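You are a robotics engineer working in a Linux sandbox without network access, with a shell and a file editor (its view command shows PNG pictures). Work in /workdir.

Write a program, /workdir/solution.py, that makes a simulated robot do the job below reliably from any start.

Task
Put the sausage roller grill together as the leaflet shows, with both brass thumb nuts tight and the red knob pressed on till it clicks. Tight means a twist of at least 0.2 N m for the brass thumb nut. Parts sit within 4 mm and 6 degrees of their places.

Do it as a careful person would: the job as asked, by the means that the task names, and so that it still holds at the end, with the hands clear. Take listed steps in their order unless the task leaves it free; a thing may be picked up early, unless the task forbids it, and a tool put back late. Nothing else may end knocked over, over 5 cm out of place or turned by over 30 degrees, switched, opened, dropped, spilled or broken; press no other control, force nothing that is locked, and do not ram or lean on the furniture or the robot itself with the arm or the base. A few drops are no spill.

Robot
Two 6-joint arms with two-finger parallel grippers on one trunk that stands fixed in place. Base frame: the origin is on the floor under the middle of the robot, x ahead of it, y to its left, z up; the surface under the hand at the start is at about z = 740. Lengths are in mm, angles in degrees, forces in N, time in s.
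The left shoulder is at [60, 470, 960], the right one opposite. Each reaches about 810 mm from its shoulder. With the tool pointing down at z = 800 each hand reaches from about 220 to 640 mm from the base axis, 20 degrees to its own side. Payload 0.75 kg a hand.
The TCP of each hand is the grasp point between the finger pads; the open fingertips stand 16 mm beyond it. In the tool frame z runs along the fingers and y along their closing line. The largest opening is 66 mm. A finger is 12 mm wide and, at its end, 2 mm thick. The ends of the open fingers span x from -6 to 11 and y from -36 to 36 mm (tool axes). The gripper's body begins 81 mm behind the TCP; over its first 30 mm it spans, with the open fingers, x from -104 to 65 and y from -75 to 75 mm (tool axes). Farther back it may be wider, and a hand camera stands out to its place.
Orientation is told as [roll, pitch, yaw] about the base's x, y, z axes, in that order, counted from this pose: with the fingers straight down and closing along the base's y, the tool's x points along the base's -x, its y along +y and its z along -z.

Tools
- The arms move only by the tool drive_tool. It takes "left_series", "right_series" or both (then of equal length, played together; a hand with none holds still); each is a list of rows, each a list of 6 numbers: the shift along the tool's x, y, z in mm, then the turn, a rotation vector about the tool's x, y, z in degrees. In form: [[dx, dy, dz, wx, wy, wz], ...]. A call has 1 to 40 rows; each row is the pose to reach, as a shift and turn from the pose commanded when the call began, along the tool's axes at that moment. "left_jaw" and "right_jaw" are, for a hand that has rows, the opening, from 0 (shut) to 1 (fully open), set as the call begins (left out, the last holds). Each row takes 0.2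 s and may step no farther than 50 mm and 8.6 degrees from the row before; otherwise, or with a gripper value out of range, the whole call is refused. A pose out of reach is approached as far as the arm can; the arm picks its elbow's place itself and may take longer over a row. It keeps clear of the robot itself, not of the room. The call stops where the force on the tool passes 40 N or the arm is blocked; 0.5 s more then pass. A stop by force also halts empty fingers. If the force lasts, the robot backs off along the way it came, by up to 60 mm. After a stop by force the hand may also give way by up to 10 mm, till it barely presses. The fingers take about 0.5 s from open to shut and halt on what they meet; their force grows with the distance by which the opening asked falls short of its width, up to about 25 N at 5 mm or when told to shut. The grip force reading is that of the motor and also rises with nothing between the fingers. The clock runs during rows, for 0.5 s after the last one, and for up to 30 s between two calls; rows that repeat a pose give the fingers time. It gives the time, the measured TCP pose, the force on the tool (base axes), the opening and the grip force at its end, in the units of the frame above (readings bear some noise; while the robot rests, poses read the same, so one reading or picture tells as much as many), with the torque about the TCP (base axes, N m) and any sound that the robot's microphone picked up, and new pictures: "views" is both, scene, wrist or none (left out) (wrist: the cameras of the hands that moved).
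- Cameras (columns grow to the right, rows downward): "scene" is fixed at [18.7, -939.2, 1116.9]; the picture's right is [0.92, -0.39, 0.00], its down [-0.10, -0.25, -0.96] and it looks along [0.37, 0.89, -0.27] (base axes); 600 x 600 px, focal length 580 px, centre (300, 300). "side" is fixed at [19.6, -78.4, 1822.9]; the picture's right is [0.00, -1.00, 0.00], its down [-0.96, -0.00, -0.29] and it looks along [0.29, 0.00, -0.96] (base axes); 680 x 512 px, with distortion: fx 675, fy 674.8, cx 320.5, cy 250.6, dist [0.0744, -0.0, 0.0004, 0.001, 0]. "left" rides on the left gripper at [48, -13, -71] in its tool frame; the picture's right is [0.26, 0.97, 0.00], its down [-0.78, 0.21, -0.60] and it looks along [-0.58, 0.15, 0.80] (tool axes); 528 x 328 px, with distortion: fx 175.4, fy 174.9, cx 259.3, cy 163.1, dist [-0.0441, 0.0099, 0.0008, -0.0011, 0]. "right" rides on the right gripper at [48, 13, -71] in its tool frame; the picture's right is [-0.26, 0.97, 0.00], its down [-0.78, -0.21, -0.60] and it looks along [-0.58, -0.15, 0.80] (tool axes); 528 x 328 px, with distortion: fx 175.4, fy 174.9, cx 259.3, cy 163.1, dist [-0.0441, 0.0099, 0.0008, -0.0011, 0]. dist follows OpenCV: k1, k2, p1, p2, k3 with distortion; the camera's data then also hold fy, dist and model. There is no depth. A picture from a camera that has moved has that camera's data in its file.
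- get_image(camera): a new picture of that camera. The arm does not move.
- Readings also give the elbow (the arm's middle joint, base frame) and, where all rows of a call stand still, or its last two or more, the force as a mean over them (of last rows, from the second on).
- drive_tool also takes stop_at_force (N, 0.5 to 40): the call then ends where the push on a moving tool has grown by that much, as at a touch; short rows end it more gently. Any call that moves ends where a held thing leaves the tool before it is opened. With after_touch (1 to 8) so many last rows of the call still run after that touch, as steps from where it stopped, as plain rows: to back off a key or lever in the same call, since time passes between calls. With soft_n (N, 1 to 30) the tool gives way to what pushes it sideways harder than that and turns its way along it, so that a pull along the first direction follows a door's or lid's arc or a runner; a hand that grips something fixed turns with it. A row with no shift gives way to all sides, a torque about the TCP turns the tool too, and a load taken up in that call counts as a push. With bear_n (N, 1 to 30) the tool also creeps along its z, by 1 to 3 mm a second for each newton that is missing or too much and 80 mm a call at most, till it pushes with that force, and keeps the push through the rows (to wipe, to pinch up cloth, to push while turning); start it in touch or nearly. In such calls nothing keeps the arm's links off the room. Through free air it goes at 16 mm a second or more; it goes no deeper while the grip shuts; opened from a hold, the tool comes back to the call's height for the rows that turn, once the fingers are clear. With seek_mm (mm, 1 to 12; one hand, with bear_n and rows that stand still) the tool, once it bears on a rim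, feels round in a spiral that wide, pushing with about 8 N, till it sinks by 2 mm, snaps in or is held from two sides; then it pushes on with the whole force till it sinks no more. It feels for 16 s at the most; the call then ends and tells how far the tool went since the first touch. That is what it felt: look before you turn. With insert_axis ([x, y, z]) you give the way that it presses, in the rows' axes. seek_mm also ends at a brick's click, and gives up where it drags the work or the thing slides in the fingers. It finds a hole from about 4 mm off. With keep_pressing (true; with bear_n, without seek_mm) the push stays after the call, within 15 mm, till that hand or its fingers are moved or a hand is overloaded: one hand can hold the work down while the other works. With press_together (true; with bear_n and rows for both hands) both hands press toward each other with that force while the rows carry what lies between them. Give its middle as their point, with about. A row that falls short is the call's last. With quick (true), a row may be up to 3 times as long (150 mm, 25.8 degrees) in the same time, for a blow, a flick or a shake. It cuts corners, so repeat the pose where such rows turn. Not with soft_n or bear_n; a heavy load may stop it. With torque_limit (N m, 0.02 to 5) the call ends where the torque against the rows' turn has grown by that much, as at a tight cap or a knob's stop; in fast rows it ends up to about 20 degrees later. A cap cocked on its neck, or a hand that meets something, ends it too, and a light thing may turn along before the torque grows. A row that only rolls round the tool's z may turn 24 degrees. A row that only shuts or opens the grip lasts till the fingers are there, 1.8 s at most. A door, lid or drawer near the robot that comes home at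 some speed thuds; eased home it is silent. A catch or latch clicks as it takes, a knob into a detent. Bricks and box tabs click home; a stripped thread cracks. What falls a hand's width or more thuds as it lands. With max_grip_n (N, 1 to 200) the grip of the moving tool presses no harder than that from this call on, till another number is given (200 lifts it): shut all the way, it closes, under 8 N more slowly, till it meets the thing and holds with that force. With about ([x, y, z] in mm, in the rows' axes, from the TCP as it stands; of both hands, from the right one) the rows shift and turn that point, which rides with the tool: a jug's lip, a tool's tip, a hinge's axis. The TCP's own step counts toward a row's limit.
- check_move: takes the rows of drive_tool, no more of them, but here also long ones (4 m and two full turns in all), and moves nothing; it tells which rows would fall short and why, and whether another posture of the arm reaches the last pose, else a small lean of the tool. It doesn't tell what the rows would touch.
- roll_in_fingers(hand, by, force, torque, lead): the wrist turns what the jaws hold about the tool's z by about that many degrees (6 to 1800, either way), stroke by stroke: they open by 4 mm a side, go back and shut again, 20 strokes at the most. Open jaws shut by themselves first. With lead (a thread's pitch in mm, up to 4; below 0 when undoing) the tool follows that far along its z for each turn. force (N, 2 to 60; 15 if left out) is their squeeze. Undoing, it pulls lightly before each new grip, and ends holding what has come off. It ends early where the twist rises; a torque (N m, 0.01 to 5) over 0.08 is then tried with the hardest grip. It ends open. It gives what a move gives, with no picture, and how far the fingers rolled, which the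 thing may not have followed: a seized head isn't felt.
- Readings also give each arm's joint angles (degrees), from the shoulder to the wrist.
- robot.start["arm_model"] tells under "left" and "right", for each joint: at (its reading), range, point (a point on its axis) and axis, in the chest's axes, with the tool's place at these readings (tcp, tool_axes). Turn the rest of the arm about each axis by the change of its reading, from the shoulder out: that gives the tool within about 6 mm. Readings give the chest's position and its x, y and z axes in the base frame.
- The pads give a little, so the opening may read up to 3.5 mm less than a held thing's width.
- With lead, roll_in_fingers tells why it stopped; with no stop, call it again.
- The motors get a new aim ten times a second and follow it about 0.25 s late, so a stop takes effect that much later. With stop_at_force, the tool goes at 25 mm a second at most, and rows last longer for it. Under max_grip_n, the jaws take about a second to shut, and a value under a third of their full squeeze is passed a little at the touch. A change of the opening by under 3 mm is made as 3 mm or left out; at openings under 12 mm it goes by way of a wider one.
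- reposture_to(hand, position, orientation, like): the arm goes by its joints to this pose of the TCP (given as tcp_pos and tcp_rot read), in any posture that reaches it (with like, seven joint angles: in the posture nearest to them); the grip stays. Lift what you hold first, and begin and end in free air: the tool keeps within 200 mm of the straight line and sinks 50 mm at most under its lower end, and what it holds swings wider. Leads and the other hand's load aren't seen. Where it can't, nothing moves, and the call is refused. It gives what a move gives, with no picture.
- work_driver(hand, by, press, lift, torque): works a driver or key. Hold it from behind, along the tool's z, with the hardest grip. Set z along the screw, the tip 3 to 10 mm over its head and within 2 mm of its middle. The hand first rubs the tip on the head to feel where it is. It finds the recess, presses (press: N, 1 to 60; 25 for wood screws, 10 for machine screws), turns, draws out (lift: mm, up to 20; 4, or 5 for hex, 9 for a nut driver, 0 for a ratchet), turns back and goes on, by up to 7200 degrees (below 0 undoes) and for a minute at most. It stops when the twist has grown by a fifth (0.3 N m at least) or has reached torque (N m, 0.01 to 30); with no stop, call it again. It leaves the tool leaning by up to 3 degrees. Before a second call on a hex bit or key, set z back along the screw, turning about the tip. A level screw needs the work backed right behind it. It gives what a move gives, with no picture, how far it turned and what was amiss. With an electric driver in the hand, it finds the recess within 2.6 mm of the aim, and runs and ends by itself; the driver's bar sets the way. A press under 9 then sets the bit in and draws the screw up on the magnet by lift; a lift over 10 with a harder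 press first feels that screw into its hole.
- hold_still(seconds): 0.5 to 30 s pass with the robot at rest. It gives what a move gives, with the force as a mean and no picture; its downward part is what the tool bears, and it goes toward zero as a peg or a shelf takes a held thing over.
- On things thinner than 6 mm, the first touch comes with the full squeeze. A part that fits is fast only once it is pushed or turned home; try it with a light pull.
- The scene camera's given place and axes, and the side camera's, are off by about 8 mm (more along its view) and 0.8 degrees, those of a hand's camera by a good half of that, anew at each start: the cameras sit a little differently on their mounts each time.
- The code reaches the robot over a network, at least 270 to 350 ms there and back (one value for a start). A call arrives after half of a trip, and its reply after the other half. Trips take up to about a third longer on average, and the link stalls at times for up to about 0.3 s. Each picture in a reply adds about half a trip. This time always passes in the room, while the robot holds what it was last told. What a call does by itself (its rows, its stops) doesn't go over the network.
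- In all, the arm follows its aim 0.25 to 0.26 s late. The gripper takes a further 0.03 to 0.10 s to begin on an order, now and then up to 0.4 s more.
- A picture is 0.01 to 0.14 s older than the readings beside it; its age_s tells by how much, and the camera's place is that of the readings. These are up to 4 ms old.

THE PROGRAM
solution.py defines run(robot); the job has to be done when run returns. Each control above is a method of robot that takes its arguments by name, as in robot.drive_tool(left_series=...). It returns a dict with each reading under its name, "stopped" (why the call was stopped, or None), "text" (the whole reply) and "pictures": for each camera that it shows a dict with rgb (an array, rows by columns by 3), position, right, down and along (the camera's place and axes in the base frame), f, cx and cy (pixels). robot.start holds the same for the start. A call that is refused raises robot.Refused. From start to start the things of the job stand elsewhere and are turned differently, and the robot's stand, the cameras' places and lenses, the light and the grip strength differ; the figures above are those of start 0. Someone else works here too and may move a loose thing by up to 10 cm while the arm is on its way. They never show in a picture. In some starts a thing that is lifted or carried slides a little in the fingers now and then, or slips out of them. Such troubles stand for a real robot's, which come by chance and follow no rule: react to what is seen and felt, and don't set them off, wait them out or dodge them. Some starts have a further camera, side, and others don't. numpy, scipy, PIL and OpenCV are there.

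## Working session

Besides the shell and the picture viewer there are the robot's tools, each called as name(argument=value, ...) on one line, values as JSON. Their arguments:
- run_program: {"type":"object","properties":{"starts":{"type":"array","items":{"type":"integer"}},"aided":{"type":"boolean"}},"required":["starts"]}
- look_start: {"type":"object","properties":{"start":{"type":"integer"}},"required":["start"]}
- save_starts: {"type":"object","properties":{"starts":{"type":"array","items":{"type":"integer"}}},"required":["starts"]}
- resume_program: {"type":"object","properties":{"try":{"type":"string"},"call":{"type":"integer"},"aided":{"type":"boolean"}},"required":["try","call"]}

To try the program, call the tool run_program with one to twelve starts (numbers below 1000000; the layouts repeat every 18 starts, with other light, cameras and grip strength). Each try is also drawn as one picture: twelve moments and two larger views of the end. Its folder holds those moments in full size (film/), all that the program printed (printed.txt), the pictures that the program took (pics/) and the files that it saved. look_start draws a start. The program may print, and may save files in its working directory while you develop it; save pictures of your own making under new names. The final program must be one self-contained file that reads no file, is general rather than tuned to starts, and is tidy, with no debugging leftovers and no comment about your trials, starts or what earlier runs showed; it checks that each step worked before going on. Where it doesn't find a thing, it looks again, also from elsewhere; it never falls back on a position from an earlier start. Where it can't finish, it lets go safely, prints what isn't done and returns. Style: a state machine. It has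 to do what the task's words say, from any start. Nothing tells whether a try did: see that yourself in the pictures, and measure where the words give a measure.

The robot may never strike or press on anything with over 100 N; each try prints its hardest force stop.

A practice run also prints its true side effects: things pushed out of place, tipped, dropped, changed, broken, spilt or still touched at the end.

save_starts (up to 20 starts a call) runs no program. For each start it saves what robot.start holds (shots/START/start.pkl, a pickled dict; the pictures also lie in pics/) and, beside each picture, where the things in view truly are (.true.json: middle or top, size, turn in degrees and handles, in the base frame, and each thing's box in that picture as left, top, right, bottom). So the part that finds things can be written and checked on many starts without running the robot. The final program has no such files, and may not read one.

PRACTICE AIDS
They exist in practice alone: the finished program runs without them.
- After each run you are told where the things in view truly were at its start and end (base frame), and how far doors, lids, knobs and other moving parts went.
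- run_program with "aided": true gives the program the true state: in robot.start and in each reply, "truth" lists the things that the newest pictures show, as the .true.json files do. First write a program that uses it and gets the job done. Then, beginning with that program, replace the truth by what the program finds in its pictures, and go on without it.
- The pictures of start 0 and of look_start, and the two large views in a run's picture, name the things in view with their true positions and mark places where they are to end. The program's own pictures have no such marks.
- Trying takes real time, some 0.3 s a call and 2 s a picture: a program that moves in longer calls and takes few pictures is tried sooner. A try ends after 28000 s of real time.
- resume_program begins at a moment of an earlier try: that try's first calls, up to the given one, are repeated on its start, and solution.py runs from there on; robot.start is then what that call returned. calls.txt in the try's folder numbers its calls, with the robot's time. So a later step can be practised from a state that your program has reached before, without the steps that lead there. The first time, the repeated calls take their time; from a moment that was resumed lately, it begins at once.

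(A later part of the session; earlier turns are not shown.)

```bash
cd /workdir; cat src/d_parts.py src/e_arm.py
```

```text
# ---------------------------------------------------------------- the parts

TABLE_TOP, BOARD_TOP = 740.0, 752.0
BOARD_HALF = np.array([160.0, 440.0])
BODY_HALF = np.array([100.0, 123.5])
WALLS = (-52.5, 117.5)
BAY_MIDDLE, BAY_FLOOR, LIP_TOP, SLOT_BOTTOM, WALL_TOP = 32.5, 46.0, 69.0, 80.0, 108.0
SLOTS = 33.0 * np.arange(-2, 3)
STUD_X, STUD_TOP, PIN_TOP = 90.0, 131.5, 122.0
SPINDLE, BOX_TOP = np.array([-45.3, -95.0, 73.5]), 60.0
ROLLER_RADIUS, PIN_RADIUS, CRADLE_HEIGHT = 12.5, 3.5, 21.5
BAR_HEIGHT, NUT_HEIGHT, NUT_BOSS, NUT_RADIUS, KNOB_HEIGHT, KNOB_RADIUS = 10.5, 16.0, 7.0, 13.0, 21.5, 17.5
FINGERTIP, PAD_MIDDLE = 16.0, 3.0


def rectangle(half, z=0.0):
    return np.array([(-half[0], -half[1], z), (half[0], -half[1], z), (half[0], half[1], z), (-half[0], half[1], z)])


def board_shape():
    shape = Shape()
    shape.prism(rectangle(BOARD_HALF), (TABLE_TOP - BOARD_TOP) * Z, BLUE, edges=False)
    for z in (0, TABLE_TOP - BOARD_TOP):
        shape.loop(rectangle(BOARD_HALF, z))
    return shape.finish()


def body_shape():
    """x runs from the label to the back, y from the control box to the far wall."""
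    shape, (deep, wide), feet = Shape(), BODY_HALF, 3.0
    box_side, bay = WALLS[0] - 6, (WALLS[0] + 6, WALLS[1] - 6)
    shape.box((-deep, deep), (box_side, wide), (feet, BAY_FLOOR), STEEL, edges=False)
    shape.box((-deep, deep), (-wide, box_side), (feet, BOX_TOP), STEEL, edges=False)
    shape.box((deep - 6, deep), bay, (BAY_FLOOR, LIP_TOP), STEEL)
    shape.loop(rectangle(BODY_HALF, feet))
    shape.loop(rectangle((deep, (wide + box_side) / 2), BOX_TOP) + (box_side - wide) / 2 * Y)
    shape.loop(rectangle((deep, (bay[1] - bay[0]) / 2), BAY_FLOOR) + BAY_MIDDLE * Y)
    for x in (-deep, deep):
        for y, low, high in ((-wide, feet, BOX_TOP), (box_side, BOX_TOP, WALL_TOP), (bay[0], BAY_FLOOR, WALL_TOP),
                             (bay[1], BAY_FLOOR, WALL_TOP), (wide, feet, WALL_TOP)):
            shape.line((x, y, low), (x, y, high))
    notch = [(-7.5, WALL_TOP), (-4.6, WALL_TOP - 3.3), (-4.6, SLOT_BOTTOM)]
    notch += [(-x, z) for x, z in reversed(notch)]
    comb = [(-deep, WALL_TOP)] + [(slot + x, z) for slot in SLOTS for x, z in notch] + [(deep, WALL_TOP)]
    for wall in WALLS:
        shape.box((-deep, deep), (wall - 6, wall + 6), (BAY_FLOOR, SLOT_BOTTOM), STEEL, edges=False)
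        for tooth in np.split(np.array([(-deep, SLOT_BOTTOM), *comb, (deep, SLOT_BOTTOM)]), range(5, 34, 6)):
            shape.prism([(x, wall - 6, z) for x, z in tooth], 12 * Y, STEEL, edges=False)
        for ((xa, za), (xb, zb)), y in itertools.product(itertools.pairwise(comb), (wall - 6, wall + 6)):
            shape.line((xa, y, za), (xb, y, zb))
        for x, z in comb:
            shape.line((x, wall - 6, z), (x, wall + 6, z))
        for x, top in ((-STUD_X, STUD_TOP), (STUD_X, PIN_TOP)):
            shape.rod((x, wall, WALL_TOP), (x, wall, top), 2.8, STEEL, (False, True))
    dial = np.r_[SPINDLE[:2], BOX_TOP]
    shape.rod(dial, SPINDLE, 2.8, STEEL, (False, True))
    shape.ring(np.array([41, -95.5, BOX_TOP + 1]), Z, 4.3, RED, 16)
    for angle in np.linspace(-117.6, 117.6, 11):
        dot = dial + 24.3 * heading(angle)
        for way in (heading(angle), heading(angle + 90)):
            shape.line(dot - 5 * way, dot + 5 * way, DARK_LINE, step=10)
    for x in np.linspace(-60, 60, 13):
        shape.line((x, -wide, 14), (x, -wide, 39.7), DARK_LINE, step=8)
    shape.loop(np.array([(-deep, 98, 9), (-deep, -34, 9), (-deep, -34, 27.3), (-deep, 98, 27.3)]), RED)
    return shape.finish()


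def pan_shape():
    """The origin lies under the middle of the tray, and the handle points along -x."""
    shape, deep, wide, high = Shape(), 94.2, 77.5, 15.2
    shape.box((-deep, deep), (-wide, wide), (0, 2), STEEL, edges=False)
    for side in (-1, 1):
        shape.box(sorted((side * deep, side * (deep - 2.5))), (-wide, wide), (0, high), STEEL, edges=False)
        shape.box((-deep, deep), sorted((side * wide, side * (wide - 2.5))), (0, high), STEEL, edges=False)
    for z in (0, high):
        corners = rectangle((deep, wide), z)
        for a, b in zip(corners, np.roll(corners, -1, axis=0)):
            shape.line(a + 5 * unit(b - a), b - 5 * unit(b - a))
    shape.box((-117.8, -deep), (-21.3, 21.3), (2, 18.4), BLACK)
    return shape.finish()


def roller_shape():
    shape = Shape()
    shape.rod(-74 * Y, 74 * Y, ROLLER_RADIUS, STEEL)
    for end in (-Y, Y):
        shape.rod(74 * end, 78 * end, 10.5, STEEL, (False, True))
        shape.rod(78 * end, 94 * end, PIN_RADIUS, STEEL, (False, True))
    return shape.finish()


def bar_shape():
    shape = Shape()
    shape.prism(rectangle((100, 7.7)), BAR_HEIGHT * Z, BLACK)
    for x in (-STUD_X, STUD_X):
        shape.ring(np.array([x, 0, BAR_HEIGHT]), Z, 3.7, INK, 20)
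    return shape.finish()


def nut_shape():
    shape = Shape()
    shape.rod(NUT_BOSS * Z, NUT_HEIGHT * Z, NUT_RADIUS, BRASS)
    shape.rod(0 * Z, NUT_BOSS * Z, 7, BRASS, (True, False))
    shape.ring(NUT_HEIGHT * Z, Z, 2.6, INK, 16)
    return shape.finish()


def knob_shape():
    shape = Shape()
    shape.rod(0 * Z, KNOB_HEIGHT * Z, KNOB_RADIUS, RED)
    return shape.finish()


def cradle_shape():
    shape = Shape()
    for rail in ((80.4, 90.5), (-90.5, -80.4)):
        shape.box((-135, 135), rail, (0, 17.2), WOOD)
        for x, side in itertools.product(1 + 58 * np.arange(-2, 3), (-1, 1)):
            shape.box(sorted((x + 3.5 * side, x + 13 * side)), rail, (17.2, 24.1), WOOD)
    for x in (-87.2, 87.2):
        shape.box((x - 8, x + 8), (-80.4, 80.4), (0, 4.6), WOOD)
    return shape.finish()


def finger_shape(side):
    """One finger in tool axes, with its pad at y = 0."""
    shape, mirror = Shape(), np.array([1, side, 1])
    far_tip, near_tip, back_tip = mirror * [(-1, 0, FINGERTIP), (8.6, 0, FINGERTIP), (8.6, 2, FINGERTIP)]
    far_root, back_root = mirror * [(-26.1, 6.8, -55), (16.9, 20.2, -25)]
    rest = mirror * [(-1, 2, FINGERTIP), (17, 4, -25), (-26.1, 20.2, -55), (20, 6.8, -45), (20, 28, -45)]
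    shape.solid([far_tip, near_tip, back_tip, far_root, back_root, *rest], BLACK)
    profile = ((20, -38), (27, -45), (31, -52), (31, -62), (-28, -58), (-28, -80), (22, -80))
    shape.solid(mirror * [(x, y, z) for x, z in profile for y in (6, 28)], BLACK)
    for a, b in ((far_tip, near_tip), (far_tip, far_root), (back_tip, back_root)):
        shape.line(a, b, step=0.8)
    return shape.finish()


def hand_shape():
    """The gripper's body and the housings on either side of it, in tool axes."""
    shape = Shape()
    shape.box((-30, 30), (-75, 75), (-115, -81), BLACK)
    shape.box((-104, 30), (-30, 30), (-200, -81), BLACK)
    shape.box((30, 65), (-35, 35), (-115, -75), BLACK)
    return shape.finish()


def room_shape():
    """The table, and the room behind the board where the leaflet leans, in the board's frame."""
    shape, table = Shape(), TABLE_TOP - BOARD_TOP
    shape.box((-600, 600), (-900, 900), (table - 100, table), NOTHING)
    shape.prism([(180, -330, table), (420, -330, table), (420, -330, 260), (290, -330, 260)], 660 * Y, NOTHING)
    return shape.finish()


SHAPES = {"board": board_shape(), "body": body_shape(), "pan": pan_shape(), "roller": roller_shape(),
          "bar": bar_shape(), "nut": nut_shape(), "knob": knob_shape(), "cradle": cradle_shape()}
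SEATS = [frame((1 + 58 * k, 0, CRADLE_HEIGHT)) for k in range(-2, 3)]
FINGERS, HAND, ROOM = (finger_shape(-1), finger_shape(1)), hand_shape(), room_shape()


# ---------------------------------------------------------------- the arms

JOINT_AXES = np.array([Z, Y, Y, X, Y, X])
TOOL_AXES = np.c_[-Z, Y, X]
UPPER_ARM, FOREARM, HAND_LENGTH, OPEN = 305.8, 300.0, 199.7, 66.0
LINKS = np.array([0 * X, UPPER_ARM * Z, FOREARM * X, 0 * X, HAND_LENGTH * X, 0 * X])
JOINT_RANGE = np.array([(-120, 120), (-85, 79), (-76, 74), (-150, 150), (8, 123), (-171, 171)], float)
LONGEST_SPAN = 602.0


class Trouble(Exception):
    """A step did not work out."""


def forward(base, joints):
    """The tool's pose, and its twist for each degree of each joint."""
    pose, origins, axes = base, [], []
    for axis, link, angle in zip(JOINT_AXES, LINKS, joints):
        origins.append(pose[:3, 3])
        axes.append(pose[:3, :3] @ axis)
        rotation = turn(axis * angle)
        pose = pose @ frame(rotation @ link, rotation)
    return pose @ frame(rotation=TOOL_AXES), np.c_[np.cross(axes, pose[:3, 3] - origins) * RAD, axes].T


def backward(base, pose):
    """The joint angles, elbow up, that bring the tool to a pose or as near as the arm is long."""
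    local = inverse(base) @ pose
    wrist = apply(local, -HAND_LENGTH * Z)
    span = min(norm(wrist), LONGEST_SPAN)
    at_shoulder = np.arccos(np.clip((span ** 2 + UPPER_ARM ** 2 - FOREARM ** 2) / (2 * span * UPPER_ARM), -1, 1))
    at_elbow = np.arccos(np.clip((UPPER_ARM ** 2 + FOREARM ** 2 - span ** 2) / (2 * UPPER_ARM * FOREARM), -1, 1))
    slew = np.arctan2(wrist[1], wrist[0]) / RAD
    lift = (np.arctan2(norm(wrist[:2]), wrist[2]) - at_shoulder) / RAD
    elbow = 90 - at_elbow / RAD
    rest = (turn(slew * Z) @ turn((lift + elbow) * Y)).T @ local[:3, :3] @ TOOL_AXES.T
    hand = np.arctan2(rest[1, 0], -rest[2, 0]), np.arccos(np.clip(rest[0, 0], -1, 1)), np.arctan2(rest[0, 1], rest[0, 2])
    return np.r_[slew, lift, elbow, np.degrees(hand)]


def lag(joints, lean):
    """How far each joint's aim lies from the joint: its sag, and its friction, which opposes the way it leans."""
    upper, fore = joints[1] * RAD, (joints[1] + joints[2]) * RAD
    load = np.array([0, 0.6 * np.sin(upper) + 0.55 * np.cos(fore), np.cos(fore), 0, 0, 0])
    friction = np.array([0.16, 0.3, 0.15, 0.1, 0.1, 0.22]) + np.array([0, 0.5, 0.2, 0, 0, 0]) * np.abs(load)
    return lean * friction - np.array([0, 1.15, 0.55, 0, 0, 0]) * load


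class Arm:
    """One arm: its readings, what is known of their errors, and moves to true poses."""

    def __init__(self, robot, name):
        self.robot, self.name = robot, name
        self.side = 1 if name == "left" else -1
        self.shoulder = frame(np.add(robot.start["chest position"], robot.start["arm_model"][name]["point"][1]))
        self.base, self.offsets, self.slack = self.shoulder, np.zeros(6), np.zeros(6)
        self.take(robot.start)
        self.lean, self.goal, self.aim, self.touching = np.zeros(6), self.joints, self.joints, False
        self.partner, self.sounds = None, []
        self.picture, self.seen_from = None, self.reading
        self.mount = inverse(self.reading) @ Picture(robot.start["pictures"][name]).given

    def take(self, reply):
        """Takes in the readings of a reply."""
        rotation = Rotation.from_euler("xyz", reply[self.name + "_tcp_rot"], degrees=True).as_matrix() @ DOWN
        self.reading = frame(reply[self.name + "_tcp_pos"], rotation)
        self.joints = backward(self.shoulder, self.reading)
        self.opening = reply[self.name + "_gripper_width"]
        self.force, self.torque = np.array(reply[self.name + "_contact_force"]), np.array(reply[self.name + "_ft_torque"])
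        self.reply = reply

    @property
    def pose(self):
        return self.placed(self.joints)

    @property
    def camera(self):
        return self.pose @ self.mount

    def outfit(self, pose=None, opening=None):
        """The shapes and poses of the fingers and the gripper's body."""
        pose, opening = self.pose if pose is None else pose, self.opening if opening is None else opening
        return [(finger, pose @ frame(side * opening / 2 * Y)) for finger, side in zip(FINGERS, (-1, 1))] + [(HAND, pose)]

    def solve(self, pose):
        return backward(self.base, nudged(pose, -self.slack)) - self.offsets

    def margin(self, pose):
        """By how many degrees the joints keep within their ranges at a pose."""
        joints = self.solve(pose)
        return float(np.minimum(joints - JOINT_RANGE[:, 0], JOINT_RANGE[:, 1] - joints).min())

    def placed(self, joints):
        """The true pose of the tool at some joint readings."""
        return nudged(forward(self.base, joints + self.offsets)[0], self.slack)

    def route(self, start, pose, straight=True, speed=1.0):
        """Joint angles, one set for each row, on the way from some joint angles to a pose."""
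        here, shares = self.placed(start), np.linspace(0, 1, 25)
        if straight:
            twist = difference(pose, here)
            way = np.array([start] + [self.solve(nudged(here, twist * share)) for share in shares[1:]])
        else:
            way = start + shares[:, None] * (self.solve(pose) - start)
        way = np.clip(way, *JOINT_RANGE.T)
        steps = [difference(b, a) for a, b in itertools.pairwise(self.placed(joints) for joints in way)]
        rows = np.cumsum([1e-9] + [max(norm(s[:3]) / 34, norm(s[3:]) / 6.5) / speed + 1e-9 for s in steps])
        ticks = np.linspace(0, rows[-1], int(rows[-1]) + 2)[1:]
        return list(np.array([np.interp(ticks, rows, column) for column in way.T]).T)

    def begin(self):
        """The joint angles that a move starts from: in touch with something, those that it was last sent to."""
        if not self.touching:
            self.goal = self.joints
            self.aim = self.goal + lag(self.goal, self.lean)
        return self.goal

    def aims(self, way):
        """The aims that lead the joints along a way in spite of sag and friction."""
        aims = []
        for goal in way:
            moves = np.abs(goal - self.goal) > 0.03
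            self.lean, self.goal = np.where(moves, np.sign(goal - self.goal), self.lean), np.where(moves, goal, self.goal)
            aims.append(self.goal + lag(self.goal, self.lean))
        return aims

    def rows(self, aims):
        """The rows of one call that lead through the first aims, and the aims that are left."""
        start = last = forward(self.shoulder, self.aim)[0]
        rows, aims = [], list(aims)
        while aims and len(rows) < 36:
            self.aim = aims.pop(0)
            goal = forward(self.shoulder, self.aim)[0]
            twist = difference(goal, last)
            count = int(max(norm(twist[:3]) / 49, norm(twist[3:]) / 8.4)) + 1
            for share in np.arange(1, count + 1) / count:
                step = inverse(start) @ nudged(last, twist * share)
                rows.append(np.r_[step[:3, 3], turn_vector(step)].tolist())
            last = goal
        return rows, aims

    def follow(self, way, jaw=None, **options):
        """Leads the joints along a way. Gives False where a limit that was asked for ended it."""
        limited = bool(options)
        if jaw is not None:
            options[self.name + "_jaw"] = float(np.clip(jaw / OPEN, 0, 1))
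        aims = self.aims(way)
        while aims:
            rows, aims = self.rows(aims)
            reply = self.robot.drive_tool(**{self.name + "_series": rows}, **options)
            for arm in (self, self.partner):
                arm.take(reply)
            self.sounds += re.findall(r"heard: (.*)", reply["text"])
            if reply["stopped"]:
                log('stopped:', reply["stopped"])
                self.goal, self.aim = self.joints, self.joints + lag(self.joints, self.lean)
                if limited and "left the tool" not in reply["stopped"]:
                    return False
                raise Trouble(reply["stopped"])
        return True

    def move(self, *poses, speed=1.0, **options):
        """Goes through true poses on straight lines."""
        way = [self.begin()]
        for pose in poses:
            way += self.route(way[-1], pose, speed=speed)
        return self.follow(way[1:], **options)

    def grip(self, opening, rows=3, **options):
        return self.follow([self.begin()] * rows, jaw=opening, **options)

    def settle(self, pose, within=(0.6, 0.6, 1.2), points=((0, 0, 0),), axes=np.eye(3), tries=6):
        """Corrects what a move has left, till some points that ride with the tool are within so much of their places."""
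        for _ in range(tries):
            here = self.pose
            misses = apply(pose, points) - apply(here, points)
            spread = np.linalg.norm((misses - misses.mean(0)) @ axes / within, axis=1).max()
            askew = spread > 0.5 or norm(difference(pose, here)[3:]) > 0.6
            if np.linalg.norm(misses @ axes / within, axis=1).max() < 1 and not askew:
                return
            rates = forward(self.base, self.joints + self.offsets)[1]
            rates = rates[:3] + np.cross(rates[3:].T * RAD, here[:3, :3] @ np.mean(points, axis=0)).T
            step = self.solve(pose) - self.joints if askew else np.r_[np.linalg.solve(rates[:, :3], misses.mean(0)), 0, 0, 0]
            self.follow(self.begin() + step * np.array([[0.5], [1]]))
```

```bash
cd /workdir; cat src/f_world.py src/g_cell.py
```

```text
# ---------------------------------------------------------------- what is known of the world

JOINT_DOUBT = [1.2, 0.8, 0.8, 3.5, 2.5, 3.0]
BASE_DOUBT = [4.0, 4.0, 2.5, 0.5, 0.5, 0.3]
SLACK_DOUBT = np.array([0.7, 0.7, 0.6, 0.25, 0.25, 0.15])
MOUNT_DOUBT = [3.0, 3.0, 3.0, 0.3, 0.3, 0.3]
CHART_ORIGIN, CHART_CELLS, CELL = np.array([160.0, -720.0]), (160, 350), 4.0
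# For each kind: the inset of its probes and the yaws to try them at.
SEARCH = {"board": (14, range(-90, 90, 2)), "body": (6, range(-90, 90, 6)), "pan": (4, range(-180, 180, 4)),
          "cradle": (4, range(-90, 90, 3)), "roller": (3, range(-90, 90, 4)), "bar": (3, range(-90, 90, 3)),
          "nut": (3, (0,)), "knob": (3, (0,))}
# The ways of lying, as yaw and roll, that the probes cannot tell apart.
ALIKE = {"body": [(yaw, 0) for yaw in range(0, 360, 15)], "bar": [(0, 0), (0, 90)],
         "nut": [(0, 0), (0, 180), *itertools.product(range(0, 360, 30), (56, 90))],
         "knob": [(0, 0), *itertools.product(range(0, 180, 30), (90,))]}


def resting(shift, yaw):
    """The doubt about a thing that lies flat."""
    return np.array([shift, shift, 0.3, 0.15, 0.15, yaw])


def carried(basis, start, end):
    """A twist about the point start, told about the point end."""
    return np.r_[basis[:3] + np.cross(basis[3:].T * RAD, end - start).T, basis[3:]]


def probes(kind):
    """Spots on a part's top just inside its outline, and spots just outside it: x, y, z, material, sign."""
    things = [(SHAPES["roller"], seat) for seat in SEATS] if kind == "cradle" else [(SHAPES[kind], np.eye(4))]
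    inset, eye = SEARCH[kind][0], 1e5 * Z
    half = np.abs(SHAPES[kind].points[:, :2]).max(0) + inset + 12
    grid = np.stack(np.meshgrid(*(np.arange(-h, h, 2.0) for h in half), [0], indexing="ij"), -1)[:, :, 0]
    depth, material, _ = (a.reshape(grid.shape[:2]) for a in cast_all(things, eye, unit(grid.reshape(-1, 3) - eye)))
    height, main = np.maximum(1e5 - depth, -20), np.bincount(material[material > 0]).argmax()
    inward, outward = (2 * cv2.distanceTransform(m.astype(np.uint8), cv2.DIST_L2, 3) for m in (material > 0, material == 0))
    groups = [(np.abs(inward - inset - 2) <= 2) & (material == main), (inward >= inset) & (material != main)]
    groups = [np.c_[grid[g][:, :2], height[g], material[g], np.ones(g.sum())] for g in groups]
    ring, nearby = np.abs(outward - inset - 3) <= 2, cv2.dilate(height, np.ones((inset + 7, inset + 7)))
    groups.append(np.c_[grid[ring][:, :2], nearby[ring], np.tile([main, -1], (ring.sum(), 1))])
    shuffle = np.random.default_rng(0).permutation
    return np.concatenate([shuffle(group)[:count] for group, count in zip(groups, (60, 16, 60))])


class Thing:
    """A part, whose pose is kept in the frame of whatever holds it: an arm, another part or the room."""

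    def __init__(self, kind, slot):
        self.kind, self.shape, self.slot = kind, SHAPES[kind], slot
        self.local, self.holder, self.known = np.eye(4), None, False
        self.agreement, self.seen = 0.0, 0

    @property
    def pose(self):
        return self.local if self.holder is None else self.holder.pose @ self.local

    @property
    def position(self):
        return self.pose[:3, 3]

    @property
    def middle(self):
        return apply(self.pose, (self.shape.low + self.shape.high) / 2)


class World:
    """A Kalman filter over the arms' errors and the parts' poses, fed with edges in the hands' pictures."""

    def __init__(self, arms, kinds):
        self.arms = arms
        for index, arm in enumerate(arms):
            arm.slot = 24 * index
        self.things = [Thing(kind, 24 * len(arms) + 6 * index) for index, kind in enumerate(kinds)]
        doubts = np.r_[np.tile(np.r_[JOINT_DOUBT, BASE_DOUBT, SLACK_DOUBT, MOUNT_DOUBT], len(arms)), np.ones(6 * len(kinds))]
        self.covariance = np.diag(doubts ** 2)
        self.probes = {kind: probes(kind) for kind in set(kinds)}

    def all(self, kind):
        return [thing for thing in self.things if thing.kind == kind]

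    def known(self):
        return [thing for thing in self.things if thing.known]

    def basis(self, item):
        """The twist of a part or a tool, about its origin, for each number of the state."""
        basis = np.zeros((6, len(self.covariance)))
        if isinstance(item, Arm):
            pose, rates = forward(item.base, item.joints + item.offsets)
            basis[:, item.slot:item.slot + 18] = np.c_[rates, carried(np.eye(6), item.base[:3, 3], pose[:3, 3]), np.eye(6)]
        elif item is not None:
            holder = np.eye(4) if item.holder is None else item.holder.pose
            basis = carried(self.basis(item.holder), holder[:3, 3], item.position)
            basis[:, item.slot:item.slot + 6] = np.kron(np.eye(2), holder[:3, :3])
        return basis

    def correct(self, step):
        for arm in self.arms:
            offsets, base, slack, mount = step[arm.slot:arm.slot + 24].reshape(4, 6)
            arm.offsets, arm.slack = arm.offsets + offsets, arm.slack + slack
            arm.base, arm.mount = nudged(arm.base, base), nudged(arm.mount, mount)
        for thing in self.things:
            thing.local = nudged(thing.local, step[thing.slot:thing.slot + 6])

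    def snapshot(self):
        return self.covariance.copy(), [(item, dict(vars(item))) for item in (*self.arms, *self.things)]

    def restore(self, snapshot):
        self.covariance = snapshot[0].copy()
        for item, values in snapshot[1]:
            vars(item).update(values)

    def put(self, thing, pose, doubt, holder=None):
        """Starts afresh with a part's pose, given in the frame of its holder."""
        span = slice(thing.slot, thing.slot + 6)
        self.covariance[span], self.covariance[:, span] = 0, 0
        thing.local, thing.holder, thing.known = pose, holder, True
        self.loosen(thing, doubt)

    def loosen(self, thing, doubt):
        """Allows for a part having moved, along the axes of its holder."""
        span = slice(thing.slot, thing.slot + 6)
        self.covariance[span, span] += np.diag(np.square(doubt))

    def attach(self, thing, holder):
        """From now on the part moves with another holder."""
        pose, outer = thing.pose, np.eye(4) if holder is None else holder.pose
        relative = self.basis(thing) - carried(self.basis(holder), outer[:3, 3], pose[:3, 3])
        change = np.eye(len(self.covariance))
        change[thing.slot:thing.slot + 6] = np.kron(np.eye(2), outer[:3, :3].T) @ relative
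        self.covariance = change @ self.covariance @ change.T
        thing.local, thing.holder = inverse(outer) @ pose, holder

    def age(self, arm):
        """What the joint offsets do not explain fades as the arm moves on."""
        moved = difference(arm.reading, arm.seen_from)
        keep = 0.96 * np.exp(-norm(moved[:3]) / 200 - norm(moved[3:]) / 120)
        span = slice(arm.slot + 12, arm.slot + 18)
        self.covariance[span] *= keep
        self.covariance[:, span] *= keep
        self.covariance[span, span] += np.diag(SLACK_DOUBT ** 2 * (1 - keep ** 2))
        arm.slack, arm.seen_from = arm.slack * keep, arm.reading

    def scenery(self):
        """Shape, pose and owner of all that may be in view."""
        return ([(thing.shape, thing.pose, thing) for thing in self.known()]
                + [(shape, pose, arm) for arm in self.arms for shape, pose in arm.outfit()])

    def edges(self, arm, group):
        """The edges of some parts or fingers in the arm's picture, and how they shift with the state."""
        scene = [entry for entry in self.scenery() if entry[0] is not HAND or entry[2] is not arm]
        wanted = [i for i, (shape, _, owner) in enumerate(scene) if owner in group and shape is not HAND]
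        edges = Edges(arm.picture, arm.camera, [entry[:2] for entry in scene], wanted)
        eye = carried(self.basis(arm), arm.pose[:3, 3], arm.camera[:3, 3])
        eye[:, arm.slot + 18:arm.slot + 24] = np.kron(np.eye(2), arm.pose[:3, :3])
        rates = -edges.jacobian(arm.camera[:3, 3]) @ eye
        for index in np.unique(edges.owner):
            owner, rows = scene[index][2], edges.owner == index
            rates[rows] += edges.jacobian(owner.pose[:3, 3])[rows] @ self.basis(owner)
        edges.owners = np.array([entry[2] for entry in scene], object)[edges.owner]
        return edges, rates

    def match(self, arm, group, needed=0.3):
        """Fits a group to the arm's picture. Gives the fit's merit, or None and changes nothing."""
        before = self.snapshot()
        values, vectors = np.linalg.eigh(self.covariance)
        root = vectors * np.sqrt(np.maximum(values, 1e-10))
        moved, reach = np.zeros(len(root)), None
        for thing in group:
            thing.seen, thing.agreement = 0, 0.0
        while True:
            edges, rates = self.edges(arm, group)
            if len(rates) < 8:
                self.restore(before)
                return None
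            rates = rates @ root
            first = reach is None
            reach = np.clip(2.5 * np.percentile(np.linalg.norm(rates, axis=1), 85) + 2, 4, 36) if first else max(4, reach / 3)
            strength, ways = np.linalg.eigh(rates.T @ rates / len(rates))
            ways = ways[:, strength > min(strength[-1] / 2, (0.4 if reach > 4 else 0.02) ** 2)]
            edges.search(arm.picture, reach)
            step, gained = edges.solve(rates @ ways, -moved @ ways, np.eye(ways.shape[1]), np.geomspace(reach / 3.5, 0.8, 8),
                                       starts=int(min(120, reach ** 2 / 4)) if first and reach > 4 else 1)
            moved += ways @ step
            self.correct(root @ ways @ step)
            if reach <= 4:
                break
        worth = np.where(edges.telling, 1.0, 0.25)
        report = [(item, worth[edges.owners == item].sum(), (worth * edges.weight)[edges.owners == item].sum()) for item in group]
        fits = (worth @ edges.weight) / worth.sum() >= needed
        if fits:
            spread = root @ ways
            self.covariance -= spread @ (np.eye(len(gained)) - np.linalg.inv(np.eye(len(gained)) + gained)) @ spread.T
        else:
            self.restore(before)
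        for item, seen, agreed in report:
            item.seen, item.agreement = seen, agreed / max(seen, 1e-6)
        self.last_edges = edges
        return worth @ (edges.weight - 0.4) - moved @ moved if fits else None

    def observe(self, arm, doubtful=(), needed=0.3):
        """Works in the arm's newest picture: first the parts at rest, then one by one those in doubt."""
        self.age(arm)
        if not any(thing.holder is arm for thing in self.things):
            self.match(arm, [arm])
        settled = [thing for thing in self.known() if thing not in doubtful]
        if settled:
            self.match(arm, settled)
        for thing in doubtful:
            self.match(arm, [thing], needed)

    def candidates(self, arm, thing, count):
        """The places where the colours in the arm's picture suit a part best, as (x, y, yaw)."""
        picture, camera = arm.picture, arm.camera
        height, yaws = BOARD_TOP + ROLLER_RADIUS * (thing.kind == "roller"), SEARCH[thing.kind][1]
        coarse = np.stack(np.meshgrid(np.arange(2, picture.width, 4), np.arange(2, picture.height, 4)), -1)
        scene = [(shape, pose) for shape, pose, owner in self.scenery() if owner is not thing and shape is not HAND]
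        behind = cast_all(scene, camera[:3, 3], picture.rays(coarse.reshape(-1, 2)) @ camera[:3, :3].T)[1]

        @functools.cache
        def votes(material):
            telling = (behind == BLUE) | ((behind == NOTHING) & (material != STEEL))
            telling = cv2.resize(telling.reshape(coarse.shape[:2]).astype(np.float32), (picture.width, picture.height))
            return np.where(picture.looks_like(material), telling, -telling)

        cells = CHART_ORIGIN + CELL * np.indices(CHART_CELLS).reshape(2, -1).T
        pad = int(np.linalg.norm(self.probes[thing.kind][:, :2], axis=1).max() / CELL) + 2

        @functools.cache
        def chart(material, z):
            local = apply(inverse(camera), np.c_[cells, np.full(len(cells), z)])
            pixels = picture.project(local)
            layer = picture.read(votes(material), pixels.reshape(*CHART_CELLS, 2))
            return np.pad(layer * (picture.shows(pixels) & (local[:, 2] > 0)).reshape(CHART_CELLS), pad)

        @functools.cache
        def evidence(material, z, sign):
            return chart(material, z) if sign > 0 else -np.minimum(chart(material, z), chart(material, BOARD_TOP))

        probes, scores = self.probes[thing.kind], np.zeros((len(yaws), *CHART_CELLS), np.float32)
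        for score, yaw in zip(scores, yaws):
            corners = np.rint(probes[:, :3] @ turn(yaw * Z).T / CELL).astype(int) + pad
            for (i, j, _), (_, _, z, material, sign) in zip(corners, probes):
                layer = evidence(int(material), height + 6 * round(z / 6), sign)
                score += layer[i:i + CHART_CELLS[0], j:j + CHART_CELLS[1]] / len(probes)
        best, found = scores.max(0), []
        board = self.all("board")[0]
        if board.known:
            beyond = np.abs(apply(inverse(board.pose), np.c_[cells, 0 * cells[:, 0]])[:, :2]) - BOARD_HALF
            best[beyond.max(1).reshape(CHART_CELLS) > (0 if thing.kind in ("body", "cradle") else 120)] = -1
        for _ in range(count):
            i, j = np.unravel_index(cv2.blur(best, (3, 3)).argmax(), CHART_CELLS)
            found.append((float(best[i, j]), *(CHART_ORIGIN + CELL * np.array([i, j])), yaws[scores[:, i, j].argmax()]))
            best[max(i - 5, 0):i + 6, max(j - 5, 0):j + 6] = -1
        return found

    def lying(self, kind, x, y, rotation):
        """The pose of a part that lies on the board or the table with its middle over a spot."""
        shape, board = SHAPES[kind], self.all("board")[0]
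        if kind in ("board", "body", "pan", "cradle"):
            return frame((x, y, BOARD_TOP), rotation)
        on_board = (np.abs(apply(inverse(board.pose), (x, y, 0))[:2]) < BOARD_HALF).all()
        middle = rotation @ (shape.low + shape.high) / 2
        height = (BOARD_TOP if on_board else TABLE_TOP) - (shape.skin @ rotation[2]).min()
        return frame((x - middle[0], y - middle[1], height), rotation)

    def choose(self, arm, thing, guesses, needed):
        """Tries several (pose, doubt) pairs for a part, and keeps the one that fits the arm's picture best."""
        thing.known = False
        before, best = self.snapshot(), (-np.inf, None)
        others = [(other.shape, other.pose) for other in self.known() if other.kind != "board"]
        for pose, doubt in guesses:
            self.put(thing, pose, doubt)
            merit = self.match(arm, [thing], needed)
            if merit is not None and merit > best[0] and gap_between([(thing.shape, thing.pose)], others) > -2.5:
                best = merit, self.snapshot()
            self.restore(before)
        self.restore(best[1] or before)
        return thing.known

    def guesses(self, kind, x, y, yaw):
        for extra, roll in ALIKE.get(kind, [(0, 0)]):
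            doubt = resting(20, 6) if kind in ("board", "body") else resting(3 + SEARCH[kind][0], 3)
            if kind in ("nut", "knob") and roll % 180:
                doubt[2:] = 1, 3, 3, 12
            yield self.lying(kind, x, y, turn((yaw + extra) * Z) @ turn(roll * X)), doubt

    def find(self, arm, thing):
        """Looks for a part anywhere in the arm's picture."""
        thing.known = False
        found = self.candidates(arm, thing, 3)
        least, needed = 0.3 if thing.kind in ("board", "body") else 0.45, 0.47 if thing.kind in ("body", "cradle") else 0.56
        spots = [spot for score, *spot in found if score > max(least, found[0][0] - 0.15)]
        return self.choose(arm, thing, [guess for spot in spots for guess in self.guesses(thing.kind, *spot)], needed)


# ---------------------------------------------------------------- looking and travelling

KINDS = ["board", "body", "cradle", "pan", "bar", "bar", "knob", "nut", "nut"] + ["roller"] * 5
TRAVEL_FLOOR = BOARD_TOP + 165
SECOND_LOOK = {"body": 320, "cradle": 360, "nut": 170, "knob": 190}
SIGHT = unit([-0.19, 0, 1])
VIEW_SPOTS = [(-20, 0), (-20, 280), (-50, -330), (-140, -110), (90, -380), (-140, 140), (-150, -440), (100, -140), (100, 140),
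              (-150, 420), (30, -530), (100, 420)]


class Cell:
    """Both arms in the world that they know."""

    def __init__(self, robot):
        self.left, self.right = self.arms = Arm(robot, "left"), Arm(robot, "right")
        self.left.partner, self.right.partner = self.right, self.left
        self.world, self.looker = World(self.arms, KINDS), None
        self.board, self.cradle, self.body = (self.world.all(kind)[0] for kind in ("board", "cradle", "body"))

    def load(self, arm):
        return next((thing for thing in self.world.things if thing.holder is arm), None)

    def clearance(self, arm, pose, opening, ignore=()):
        """The least gap that the hand would leave to the things around it."""
        others = [(thing.shape, thing.pose) for thing in self.world.known() if thing not in ignore and thing.holder is not arm]
        return gap_between(arm.outfit(pose, opening), others + [(ROOM, self.board.pose)] * self.board.known)

    def travel(self, arm, pose, alone=False, **options):
        """Goes up, over everything on the board, and down to a pose."""
        def raised(pose):
            load = [(thing.shape, pose @ thing.local) for thing in self.world.things if thing.holder is arm]
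            lowest = min(apply(place, shape.skin)[:, 2].min() for shape, place in arm.outfit(pose) + load)
            return shifted(pose, max(0.0, TRAVEL_FLOOR - lowest) * Z)

        if not alone and norm((arm.partner.pose - pose)[:2, 3]) < 340:
            self.park(arm.partner)
        way = [arm.begin()]
        for goal, straight in ((raised(arm.pose), True), (raised(pose), False), (pose, True)):
            if norm(difference(goal, arm.placed(way[-1]))) > 0.5:
                way += arm.route(way[-1], goal, straight)
        arm.follow(way[1:], **options)

    def park(self, arm):
        pose = frame((330, 420 * arm.side, 1040), pointing(-15 * arm.side))
        if norm((arm.pose - pose)[:3, 3]) > 40:
            self.travel(arm, pose, alone=True)

    def viewpoint(self, arm, target, distance):
        """A pose, as steep as may be, from which a target shows clear of the fingers."""
        away = target - arm.shoulder[:3, 3]
        ways = sorted(itertools.product(range(-4, 57, 4), (1, 0.85, 0.7)), key=lambda way: way[0] - 100 * way[1])
        for tilt, share in ways:
            rotation = pointing(-15 * arm.side, tilt, np.arctan2(away[1], away[0]) / RAD)
            pose = frame(target - rotation @ (share * distance * SIGHT + arm.mount[:3, 3]), rotation)
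            if arm.margin(pose) > 8 and self.clearance(arm, pose, OPEN) > 15:
                return pose
        return None

    def look(self, arm, *doubtful, needed=0.3):
        """Takes a picture, and tells whether the doubtful parts were seen in it."""
        arm.picture, self.looker = Picture(arm.robot.get_image(camera=arm.name)["pictures"][arm.name]), arm
        self.world.observe(arm, doubtful, needed)
        return all(thing.agreement > needed for thing in doubtful)

    def view(self, target, distance, *doubtful):
        """Looks at a place from above with the hand that is nearer, and tells whether it could."""
        for arm in sorted(self.arms, key=lambda arm: norm(arm.shoulder[:3, 3] - target) + 30 * arm.side):
            pose = None if self.load(arm) else self.viewpoint(arm, target, distance)
            if pose is not None:
                self.travel(arm, pose, jaw=OPEN)
                return self.look(arm, *doubtful)
        return False

    def find_board(self):
        """Has each hand in turn look over the whole board, which shows how its arm is set."""
        for arm in (self.right, self.left):
            for x, y, tilt in itertools.product((260, 320), (170, 280, 60), (6, 13)):
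                self.travel(arm, frame((x, y * arm.side, 1100), pointing(-15 * arm.side, tilt)), jaw=OPEN)
                if self.look(arm, self.board, needed=0.58) if self.board.known else self.look(arm) and self.spot(self.board):
                    break
            else:
                raise Trouble("the board was not found")

    def spot(self, thing):
        """Looks for a part in the newest picture, and for one that is easily misjudged again from right above it."""
        found = self.world.find(self.looker, thing)
        if found and thing.kind in SECOND_LOOK:
            thing.known = False
            found = self.view(thing.middle, SECOND_LOOK[thing.kind]) and self.world.find(self.looker, thing)
        return found

    def locate(self, thing):
        """Looks for a part all over the board, beginning where it was last."""
        spots = [apply(self.board.pose, (x, y, 0)) for x, y in VIEW_SPOTS]
        if thing.local[:3, 3].any():
            last = np.r_[thing.position[:2], BOARD_TOP]
            spots = [last] + sorted(spots, key=lambda spot: norm(spot - last))
        thing.known, thing.local, thing.holder = False, thing.pose, None
        if thing is not self.body and self.spot(thing):
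            return
        for distance, spot in itertools.product((370, 260), spots):
            if self.view(spot, distance) and self.spot(thing):
                return
        raise Trouble(f"the {thing.kind} was not found")

    def survey(self):
        self.find_board()
        self.locate(self.cradle)
        for roller, seat in zip(self.world.all("roller"), SEATS):
            self.world.put(roller, seat, (0.5, 2, 0.3, 0.3, 0.3, 0.5), self.cradle)
        for thing in self.world.things:
            if not thing.known:
                self.locate(thing)
```

```bash
cd /workdir; cat src/h_plan.py src/i_handling.py
```

```text
# ---------------------------------------------------------------- choosing grips

Grip = collections.namedtuple("Grip", "pose width cost")
Stance = collections.namedtuple("Stance", "cost arm grip place", defaults=(np.inf, None, None, None))
STANDOFF, PICK_LIFT, PICK_SPARE = 45.0, 30.0, 14.0
by_cost = operator.itemgetter(0)


def grips_at(kind, point, closing, width, depth, leans, cost=0.0, pad=PAD_MIDDLE, signs=(1,)):
    """Grips from above on a point of a part, leaning about the closing line, with the tips a depth below it."""
    for lean, sign in itertools.product(leans, signs):
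        approach = turn(lean * closing) @ -Z
        rotation = np.c_[np.cross(sign * closing, approach), sign * closing, approach]
        beyond = min(depth, (depth - 5 * abs(np.sin(lean * RAD))) / max(np.cos(lean * RAD), 0.1))
        pose = frame(point - rotation @ (pad, 0, FINGERTIP - beyond), rotation)
        if gap_between([(HAND, pose)], [(SHAPES[kind], np.eye(4))]) > 5:
            yield Grip(pose, width, cost)


def pokes_at(point, azimuths, cost=0.0):
    """Ways to have the tips of the shut fingers at a point."""
    for yaw, (tilt, azimuth) in itertools.product(range(0, 360, 90), [(0, 0), *itertools.product(range(6, 49, 6), azimuths)]):
        rotation = pointing(yaw, tilt, azimuth)
        yield Grip(frame(point - rotation @ (PAD_MIDDLE + 1, 0, FINGERTIP), rotation), 0.0, cost)


def spins(axis, step):
    return [frame(rotation=turn(angle * axis)) for angle in range(0, 360, step)]


GRIPS = {"pan": [*grips_at("pan", np.array([-104.7, 0, 11]), X, 26.1, 7, range(-45, 46, 5), signs=(1, -1)),
                 *grips_at("pan", np.array([93, 0, 10.5]), X, 2.5, 6.5, range(-30, 31, 5), 2.0, signs=(1, -1))],
         "roller": [grip for s in (0, -10, 10, -20, 20) for grip in
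                    grips_at("roller", s * Y, X, 25, 7, range(-40, 41, 10), (s / 14) ** 2)],
         "bar": [grip for s in (0, -20, 20, -40, 40) for grip in
                 grips_at("bar", np.array([s, 0, 7]), Y, 15.4, 5.5, range(-50, 51, 10), (s / 25) ** 2)],
         "nut": [*grips_at("nut", 11.5 * Z, Y, 26, 7.5, range(-130, 131, 5), pad=0)],
         "knob": [*grips_at("knob", 15 * Z, Y, 35, 8, range(-130, 131, 5), pad=1),
                  *grips_at("knob", 18.5 * Z, Y, 35, 3.5, range(-30, 31, 3), 1.5, pad=2)]}
POKES = {"pan": [*pokes_at(np.array([-126, 0, 9]), range(0, 360, 45)), *pokes_at(np.array([80, 0, 8]), range(0, 360, 45), 0.5)],
         "knob": [*pokes_at((KNOB_HEIGHT + 3) * Z, (0,))]}
SYMMETRIES = {"pan": [np.eye(4)], "bar": spins(Z, 180), "nut": spins(Z, 15), "knob": spins(Z, 10),
              "roller": [flip @ spin for flip in spins(Z, 180) for spin in spins(Y, 10)]}


def gape(grip, spare):
    """The opening that leaves a part free; the gripper cannot go straight to a narrow one."""
    return max(grip.width + spare, 13.0) if grip.width else 0.0


def effort(arm, *poses, steepest=62):
    """How awkward the first pose is for an arm; infinite where it cannot take them all."""
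    wrist = poses[0][:3, 3] - HAND_LENGTH * poses[0][:3, 2] - arm.shoulder[:3, 3]
    if poses[0][2, 2] > -np.cos(steepest * RAD) or wrist @ wrist > (UPPER_ARM + FOREARM + 10) ** 2:
        return np.inf
    joints = np.array([arm.solve(pose) for pose in poses])
    margins = np.minimum(joints - JOINT_RANGE[:, 0], JOINT_RANGE[:, 1] - joints).min(0)
    if margins.min() < 4 or np.ptp(joints, axis=0).max() > 50:
        return np.inf
    return (angle_between(poses[0][:3, 2], -Z) / 22) ** 2 + (np.maximum(0, 20 - margins) ** 2).sum() / 100 + abs(joints[0, 5]) / 400


class Planner:
    """Finds the grips, and the changes of grip, that take a part from where it is to its place."""

    def __init__(self, cell, thing):
        self.cell, self.thing = cell, thing

    def offers(self, grips):
        return [Stance(grip.cost, arm, grip) for arm in self.cell.arms for grip in grips]

    def best(self, offers, pose, lift=PICK_LIFT, spare=PICK_SPARE):
        """Which arm and grip suit the part best at a pose, with room to lift it and to come and go."""
        ranked = []
        for (cost, arm, grip, _), symmetry in itertools.product(offers, SYMMETRIES[self.thing.kind]):
            tool = pose @ symmetry @ grip.pose
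            cost += effort(arm, tool, shifted(tool, lift * Z), shifted(tool, -STANDOFF * tool[:3, 2]))
            ranked.append(Stance(cost, arm, grip, pose @ symmetry))
        best = Stance()
        for cost, arm, grip, place in sorted(ranked, key=by_cost):
            if cost >= best.cost:
                break
            tool, opening = place @ grip.pose, gape(grip, spare)
            gap = self.cell.clearance(arm, tool, opening, [self.thing])
            cost += max(0, 5 - gap) ** 2 / 12
            ways = tool @ frame(-10 * Z), tool @ frame(-28 * Z), shifted(tool, lift / 2 * Z)
            if gap > -0.5 and cost < best.cost:
                if all(self.cell.clearance(arm, way, opening, [self.thing]) > min(gap, 3) - 1 for way in ways):
                    best = Stance(cost, arm, grip, place)
        return best

    def each(self, pose, weight, *room):
        """For each arm and grip that can have the part at a pose, the best stance."""
        found = (self.best([offer._replace(cost=0)], pose, *room) for offer in self.offers(GRIPS[self.thing.kind]))
        return [stance._replace(cost=weight * (stance.cost + stance.grip.cost)) for stance in found if stance.arm]

    def meeting(self, giver, taker):
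        """Poses of the part as each hand holds it, for passing it from one to the other in the air."""
        give, take = giver.grip, taker.grip
        apart = []
        for symmetry in SYMMETRIES[self.thing.kind]:
            other = symmetry @ take.pose
            tips, wrists = (norm(apply(give.pose, along * Z) - apply(other, along * Z)) for along in (9, -HAND_LENGTH))
            if tips > 24 and 190 < wrists < 400:
                gap = gap_between(giver.arm.outfit(give.pose, give.width + 14), taker.arm.outfit(other, take.width + 24))
                if gap > 7:
                    apart.append((max(0, 14 - gap) / 5, symmetry))
        best = (np.inf, None, None)
        rolls = range(-60, 61, 15) if self.thing.kind == "roller" else (0,)
        for x, yaw, roll in itertools.product((340, 400), range(0, 360, 20), rolls if apart else ()):
            place = frame((x, 0, TRAVEL_FLOOR + 30), turn(yaw * Z) @ turn(roll * Y))
            held = place @ give.pose
            first = effort(giver.arm, held, held @ frame(-80 * Z), steepest=75)
            for cost, symmetry in apart if first < best[0] else ():
                tool = place @ symmetry @ take.pose
                if (apply(tool, -HAND_LENGTH * Z) - apply(held, -HAND_LENGTH * Z))[1] * taker.arm.side > 100:
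                    cost += first + effort(taker.arm, tool, tool @ frame(-80 * Z), steepest=75)
                    best = min(best, (cost, place, place @ symmetry), key=by_cost)
        return best[1:]

    def free_spots(self, arms):
        """Upright poses on the board, clear of everything else and well apart, the handiest for some arms first."""
        board, thing, taken = self.cell.board, self.thing, []
        others = [(other.shape, other.pose) for other in self.cell.world.known() if other not in (thing, board)]
        yaws = range(0, 360 // len(SYMMETRIES[thing.kind]), 90)
        spots = [flat(x, y, 0, yaw) for x in range(-144, 145, 12) for y in range(-414, 415, 23) for yaw in yaws]
        corners = rectangle(thing.shape.high[:2] + 4)
        spots = [board.pose @ spot for spot in spots if (np.abs(apply(spot, corners)[:, :2]) < BOARD_HALF).all()]
        spots.sort(key=lambda spot: 0.1 * norm(spot[:3, 3] - thing.position)
                   + sum(max(520, norm(spot[:3, 3] - arm.shoulder[:3, 3])) for arm in arms))
        for spot in spots:
            if all(norm(difference(spot, other)) > 35 for other in taken) and gap_between([(thing.shape, spot)], others) > 12:
                taken.append(spot)
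                yield spot

    def plan(self, goals, lift, spare):
        """The stance for picking the part up, and those that follow it, for the cheapest of some (cost, goal) pairs."""
        picks = self.each(self.thing.pose, 0.5)
        places = [place._replace(cost=place.cost + cost) for cost, goal in goals for place in self.each(goal, 1.5, lift, spare)]
        pairs = sorted(((pick.cost + place.cost, pick, place) for pick in picks for place in places), key=by_cost)
        best = next(((cost, [pick, place]) for cost, pick, place in pairs if pick.arm is place.arm and pick.grip is place.grip),
                    (np.inf, None))
        if pairs and best[0] > pairs[0][0] + 3 and self.thing.kind != "roller":
            for spot in itertools.islice(self.free_spots([stance.arm for stance in pairs[0][1:]]), 8):
                down, up = (self.best([stance._replace(cost=2 * stance.cost) for stance in side], spot) for side in (picks, places))
                if down.arm and up.arm:
                    pick = next(pick for pick in picks if pick.arm is down.arm and pick.grip is down.grip)
                    best = min(best, ((down.cost + up.cost) / 2 + 3, [pick, down, None]), key=by_cost)
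        for cost, pick, place in pairs if self.thing.kind not in ("nut", "knob") else ():
            if cost + 5 < best[0] and pick.arm is not place.arm:
                give, take = self.meeting(pick, place)
                if give is not None:
                    best = cost + 5, [pick, pick._replace(place=give), place._replace(place=take), place]
        if best[1] is None:
            raise Trouble(f"no way was found to bring the {self.thing.kind} to its place")
        return best[1]

    def strokes(self, seat):
        """For screwing: the arm, the grip, and the angles about the stud between which that grip can turn."""
        runs, angles = [], np.arange(-360, 361, 6)
        for _, arm, grip, _ in self.offers([grip for grip in GRIPS["nut"] if grip.pose[2, 2] < -0.5]):
            tools = [seat @ flat(0, 0, 0, angle) @ grip.pose for angle in angles[:60]]
            free = [effort(arm, tool, shifted(tool, 9 * Z)) < np.inf and self.cell.clearance(arm, tool, 38, [self.thing]) > 1
                    for tool in tools]
            for fine, run in itertools.groupby(range(len(angles)), key=lambda index: free[index % 60]):
                run = angles[list(run)]
                if fine:
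                    runs.append((2 * angle_between(grip.pose[:3, 2], -Z) - np.ptp(run), arm, grip, run.max(), run.min()))
        if not runs:
            raise Trouble("the nut cannot be reached for screwing")
        return min(runs, key=by_cost)[1:]


# ---------------------------------------------------------------- picking up, passing on and putting down

IN_HAND = np.array([1.0, 0.3, 1.0, 0.7, 2.0, 0.7])


class Handler(Cell):
    """Takes parts up, and changes the grip on them."""

    def close_in(self, thing, stance):
        """From the standoff: brings the open fingers round a part and shuts them on it."""
        arm, grip = stance.arm, stance.grip
        arm.move(thing.pose @ grip.pose @ frame(-14 * Z), speed=0.5)
        self.look(arm)
        arm.move(thing.pose @ grip.pose, speed=0.15)
        arm.settle(thing.pose @ grip.pose, within=(0.9, 0.9, 1.5), tries=3)
        tool = inverse(thing.pose) @ arm.pose
        arm.grip(0, rows=4)
        log('  gripped', thing.kind, arm.opening, difference(tool, grip.pose).round(1))
        if not -4 < arm.opening - grip.width < 2.5:
            raise Trouble(f"the grip on the {thing.kind} missed")
        closing = grip.pose[:3, 1]
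        tool = frame(tool[:3, 3] - closing * (closing @ (tool - grip.pose)[:3, 3]), swing(tool[:3, 1], closing) @ tool[:3, :3])
        self.world.put(thing, inverse(tool), IN_HAND, arm)

    def pick(self, thing, stance):
        arm, grip = stance.arm, stance.grip
        thing.local = thing.local @ inverse(thing.pose) @ stance.place
        self.travel(arm, stance.place @ grip.pose @ frame(-STANDOFF * Z), jaw=gape(grip, PICK_SPARE))
        self.world.loosen(thing, resting(1.5, 1))
        seen = self.look(arm, thing)
        log(f'  at standoff {thing.agreement:.2f}/{thing.seen:.0f}', difference(thing.pose, stance.place).round(1))
        if not seen:
            thing.known = False
            raise Trouble(f"the {thing.kind} has been moved")
        self.close_in(thing, stance)
        arm.move(shifted(arm.pose, PICK_LIFT * Z), speed=0.4)
        self.check_load(thing)

    def check_load(self, thing):
        """Sees how a part lies in the fingers by now."""
        self.world.loosen(thing, IN_HAND * [1, 0, 1, 0.5, 1, 0.5])
        before = thing.local
        self.look(thing.holder, thing)
        log(f'  load {thing.agreement:.2f}/{thing.seen:.0f}', difference(thing.local, before).round(1))

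    def let_go(self, thing, opening, holder=None):
        """Opens the fingers a little and draws them back."""
        arm = thing.holder
        arm.grip(opening)
        self.world.attach(thing, holder)
        arm.move(arm.pose @ frame(-STANDOFF * Z), speed=0.5)

    def hand_over(self, thing, give, take):
        giver, taker = give.arm, take.arm
        held, wanted = give.place @ inverse(thing.local), take.place @ take.grip.pose
        self.travel(taker, shifted(wanted @ frame(-80 * Z), 90 * taker.side * Y), alone=True, jaw=take.grip.width + 24)
        self.travel(giver, shifted(held, 70 * giver.side * Y), alone=True)
        giver.move(held)
        self.check_load(thing)
        thing.local = thing.local @ inverse(give.place) @ take.place
        taker.move(thing.pose @ take.grip.pose @ frame(-80 * Z), thing.pose @ take.grip.pose @ frame(-STANDOFF * Z))
        if not self.look(taker, thing):
            raise Trouble(f"the {thing.kind} was not seen in the other hand")
        self.close_in(thing, take)
        giver.grip(give.grip.width + 16)
        giver.move(giver.pose @ frame(-70 * Z), shifted(giver.pose @ frame(-80 * Z), 90 * giver.side * Y))
        self.check_load(thing)
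        self.park(giver)

    def put_down(self, thing, stance):
        arm = stance.arm
        self.travel(arm, shifted(stance.place, 25 * Z) @ inverse(thing.local))
        self.check_load(thing)
        arm.move(shifted(stance.place, -1 * Z) @ inverse(thing.local), speed=0.15)
        arm.settle(stance.place @ inverse(thing.local), within=(1.5, 1.5, 1.5), tries=2)
        self.let_go(thing, gape(stance.grip, 12))
        self.world.put(thing, frame(np.r_[thing.position[:2], BOARD_TOP], stance.place[:3, :3]), resting(3, 2))
        thing.known = self.look(arm, thing)
```

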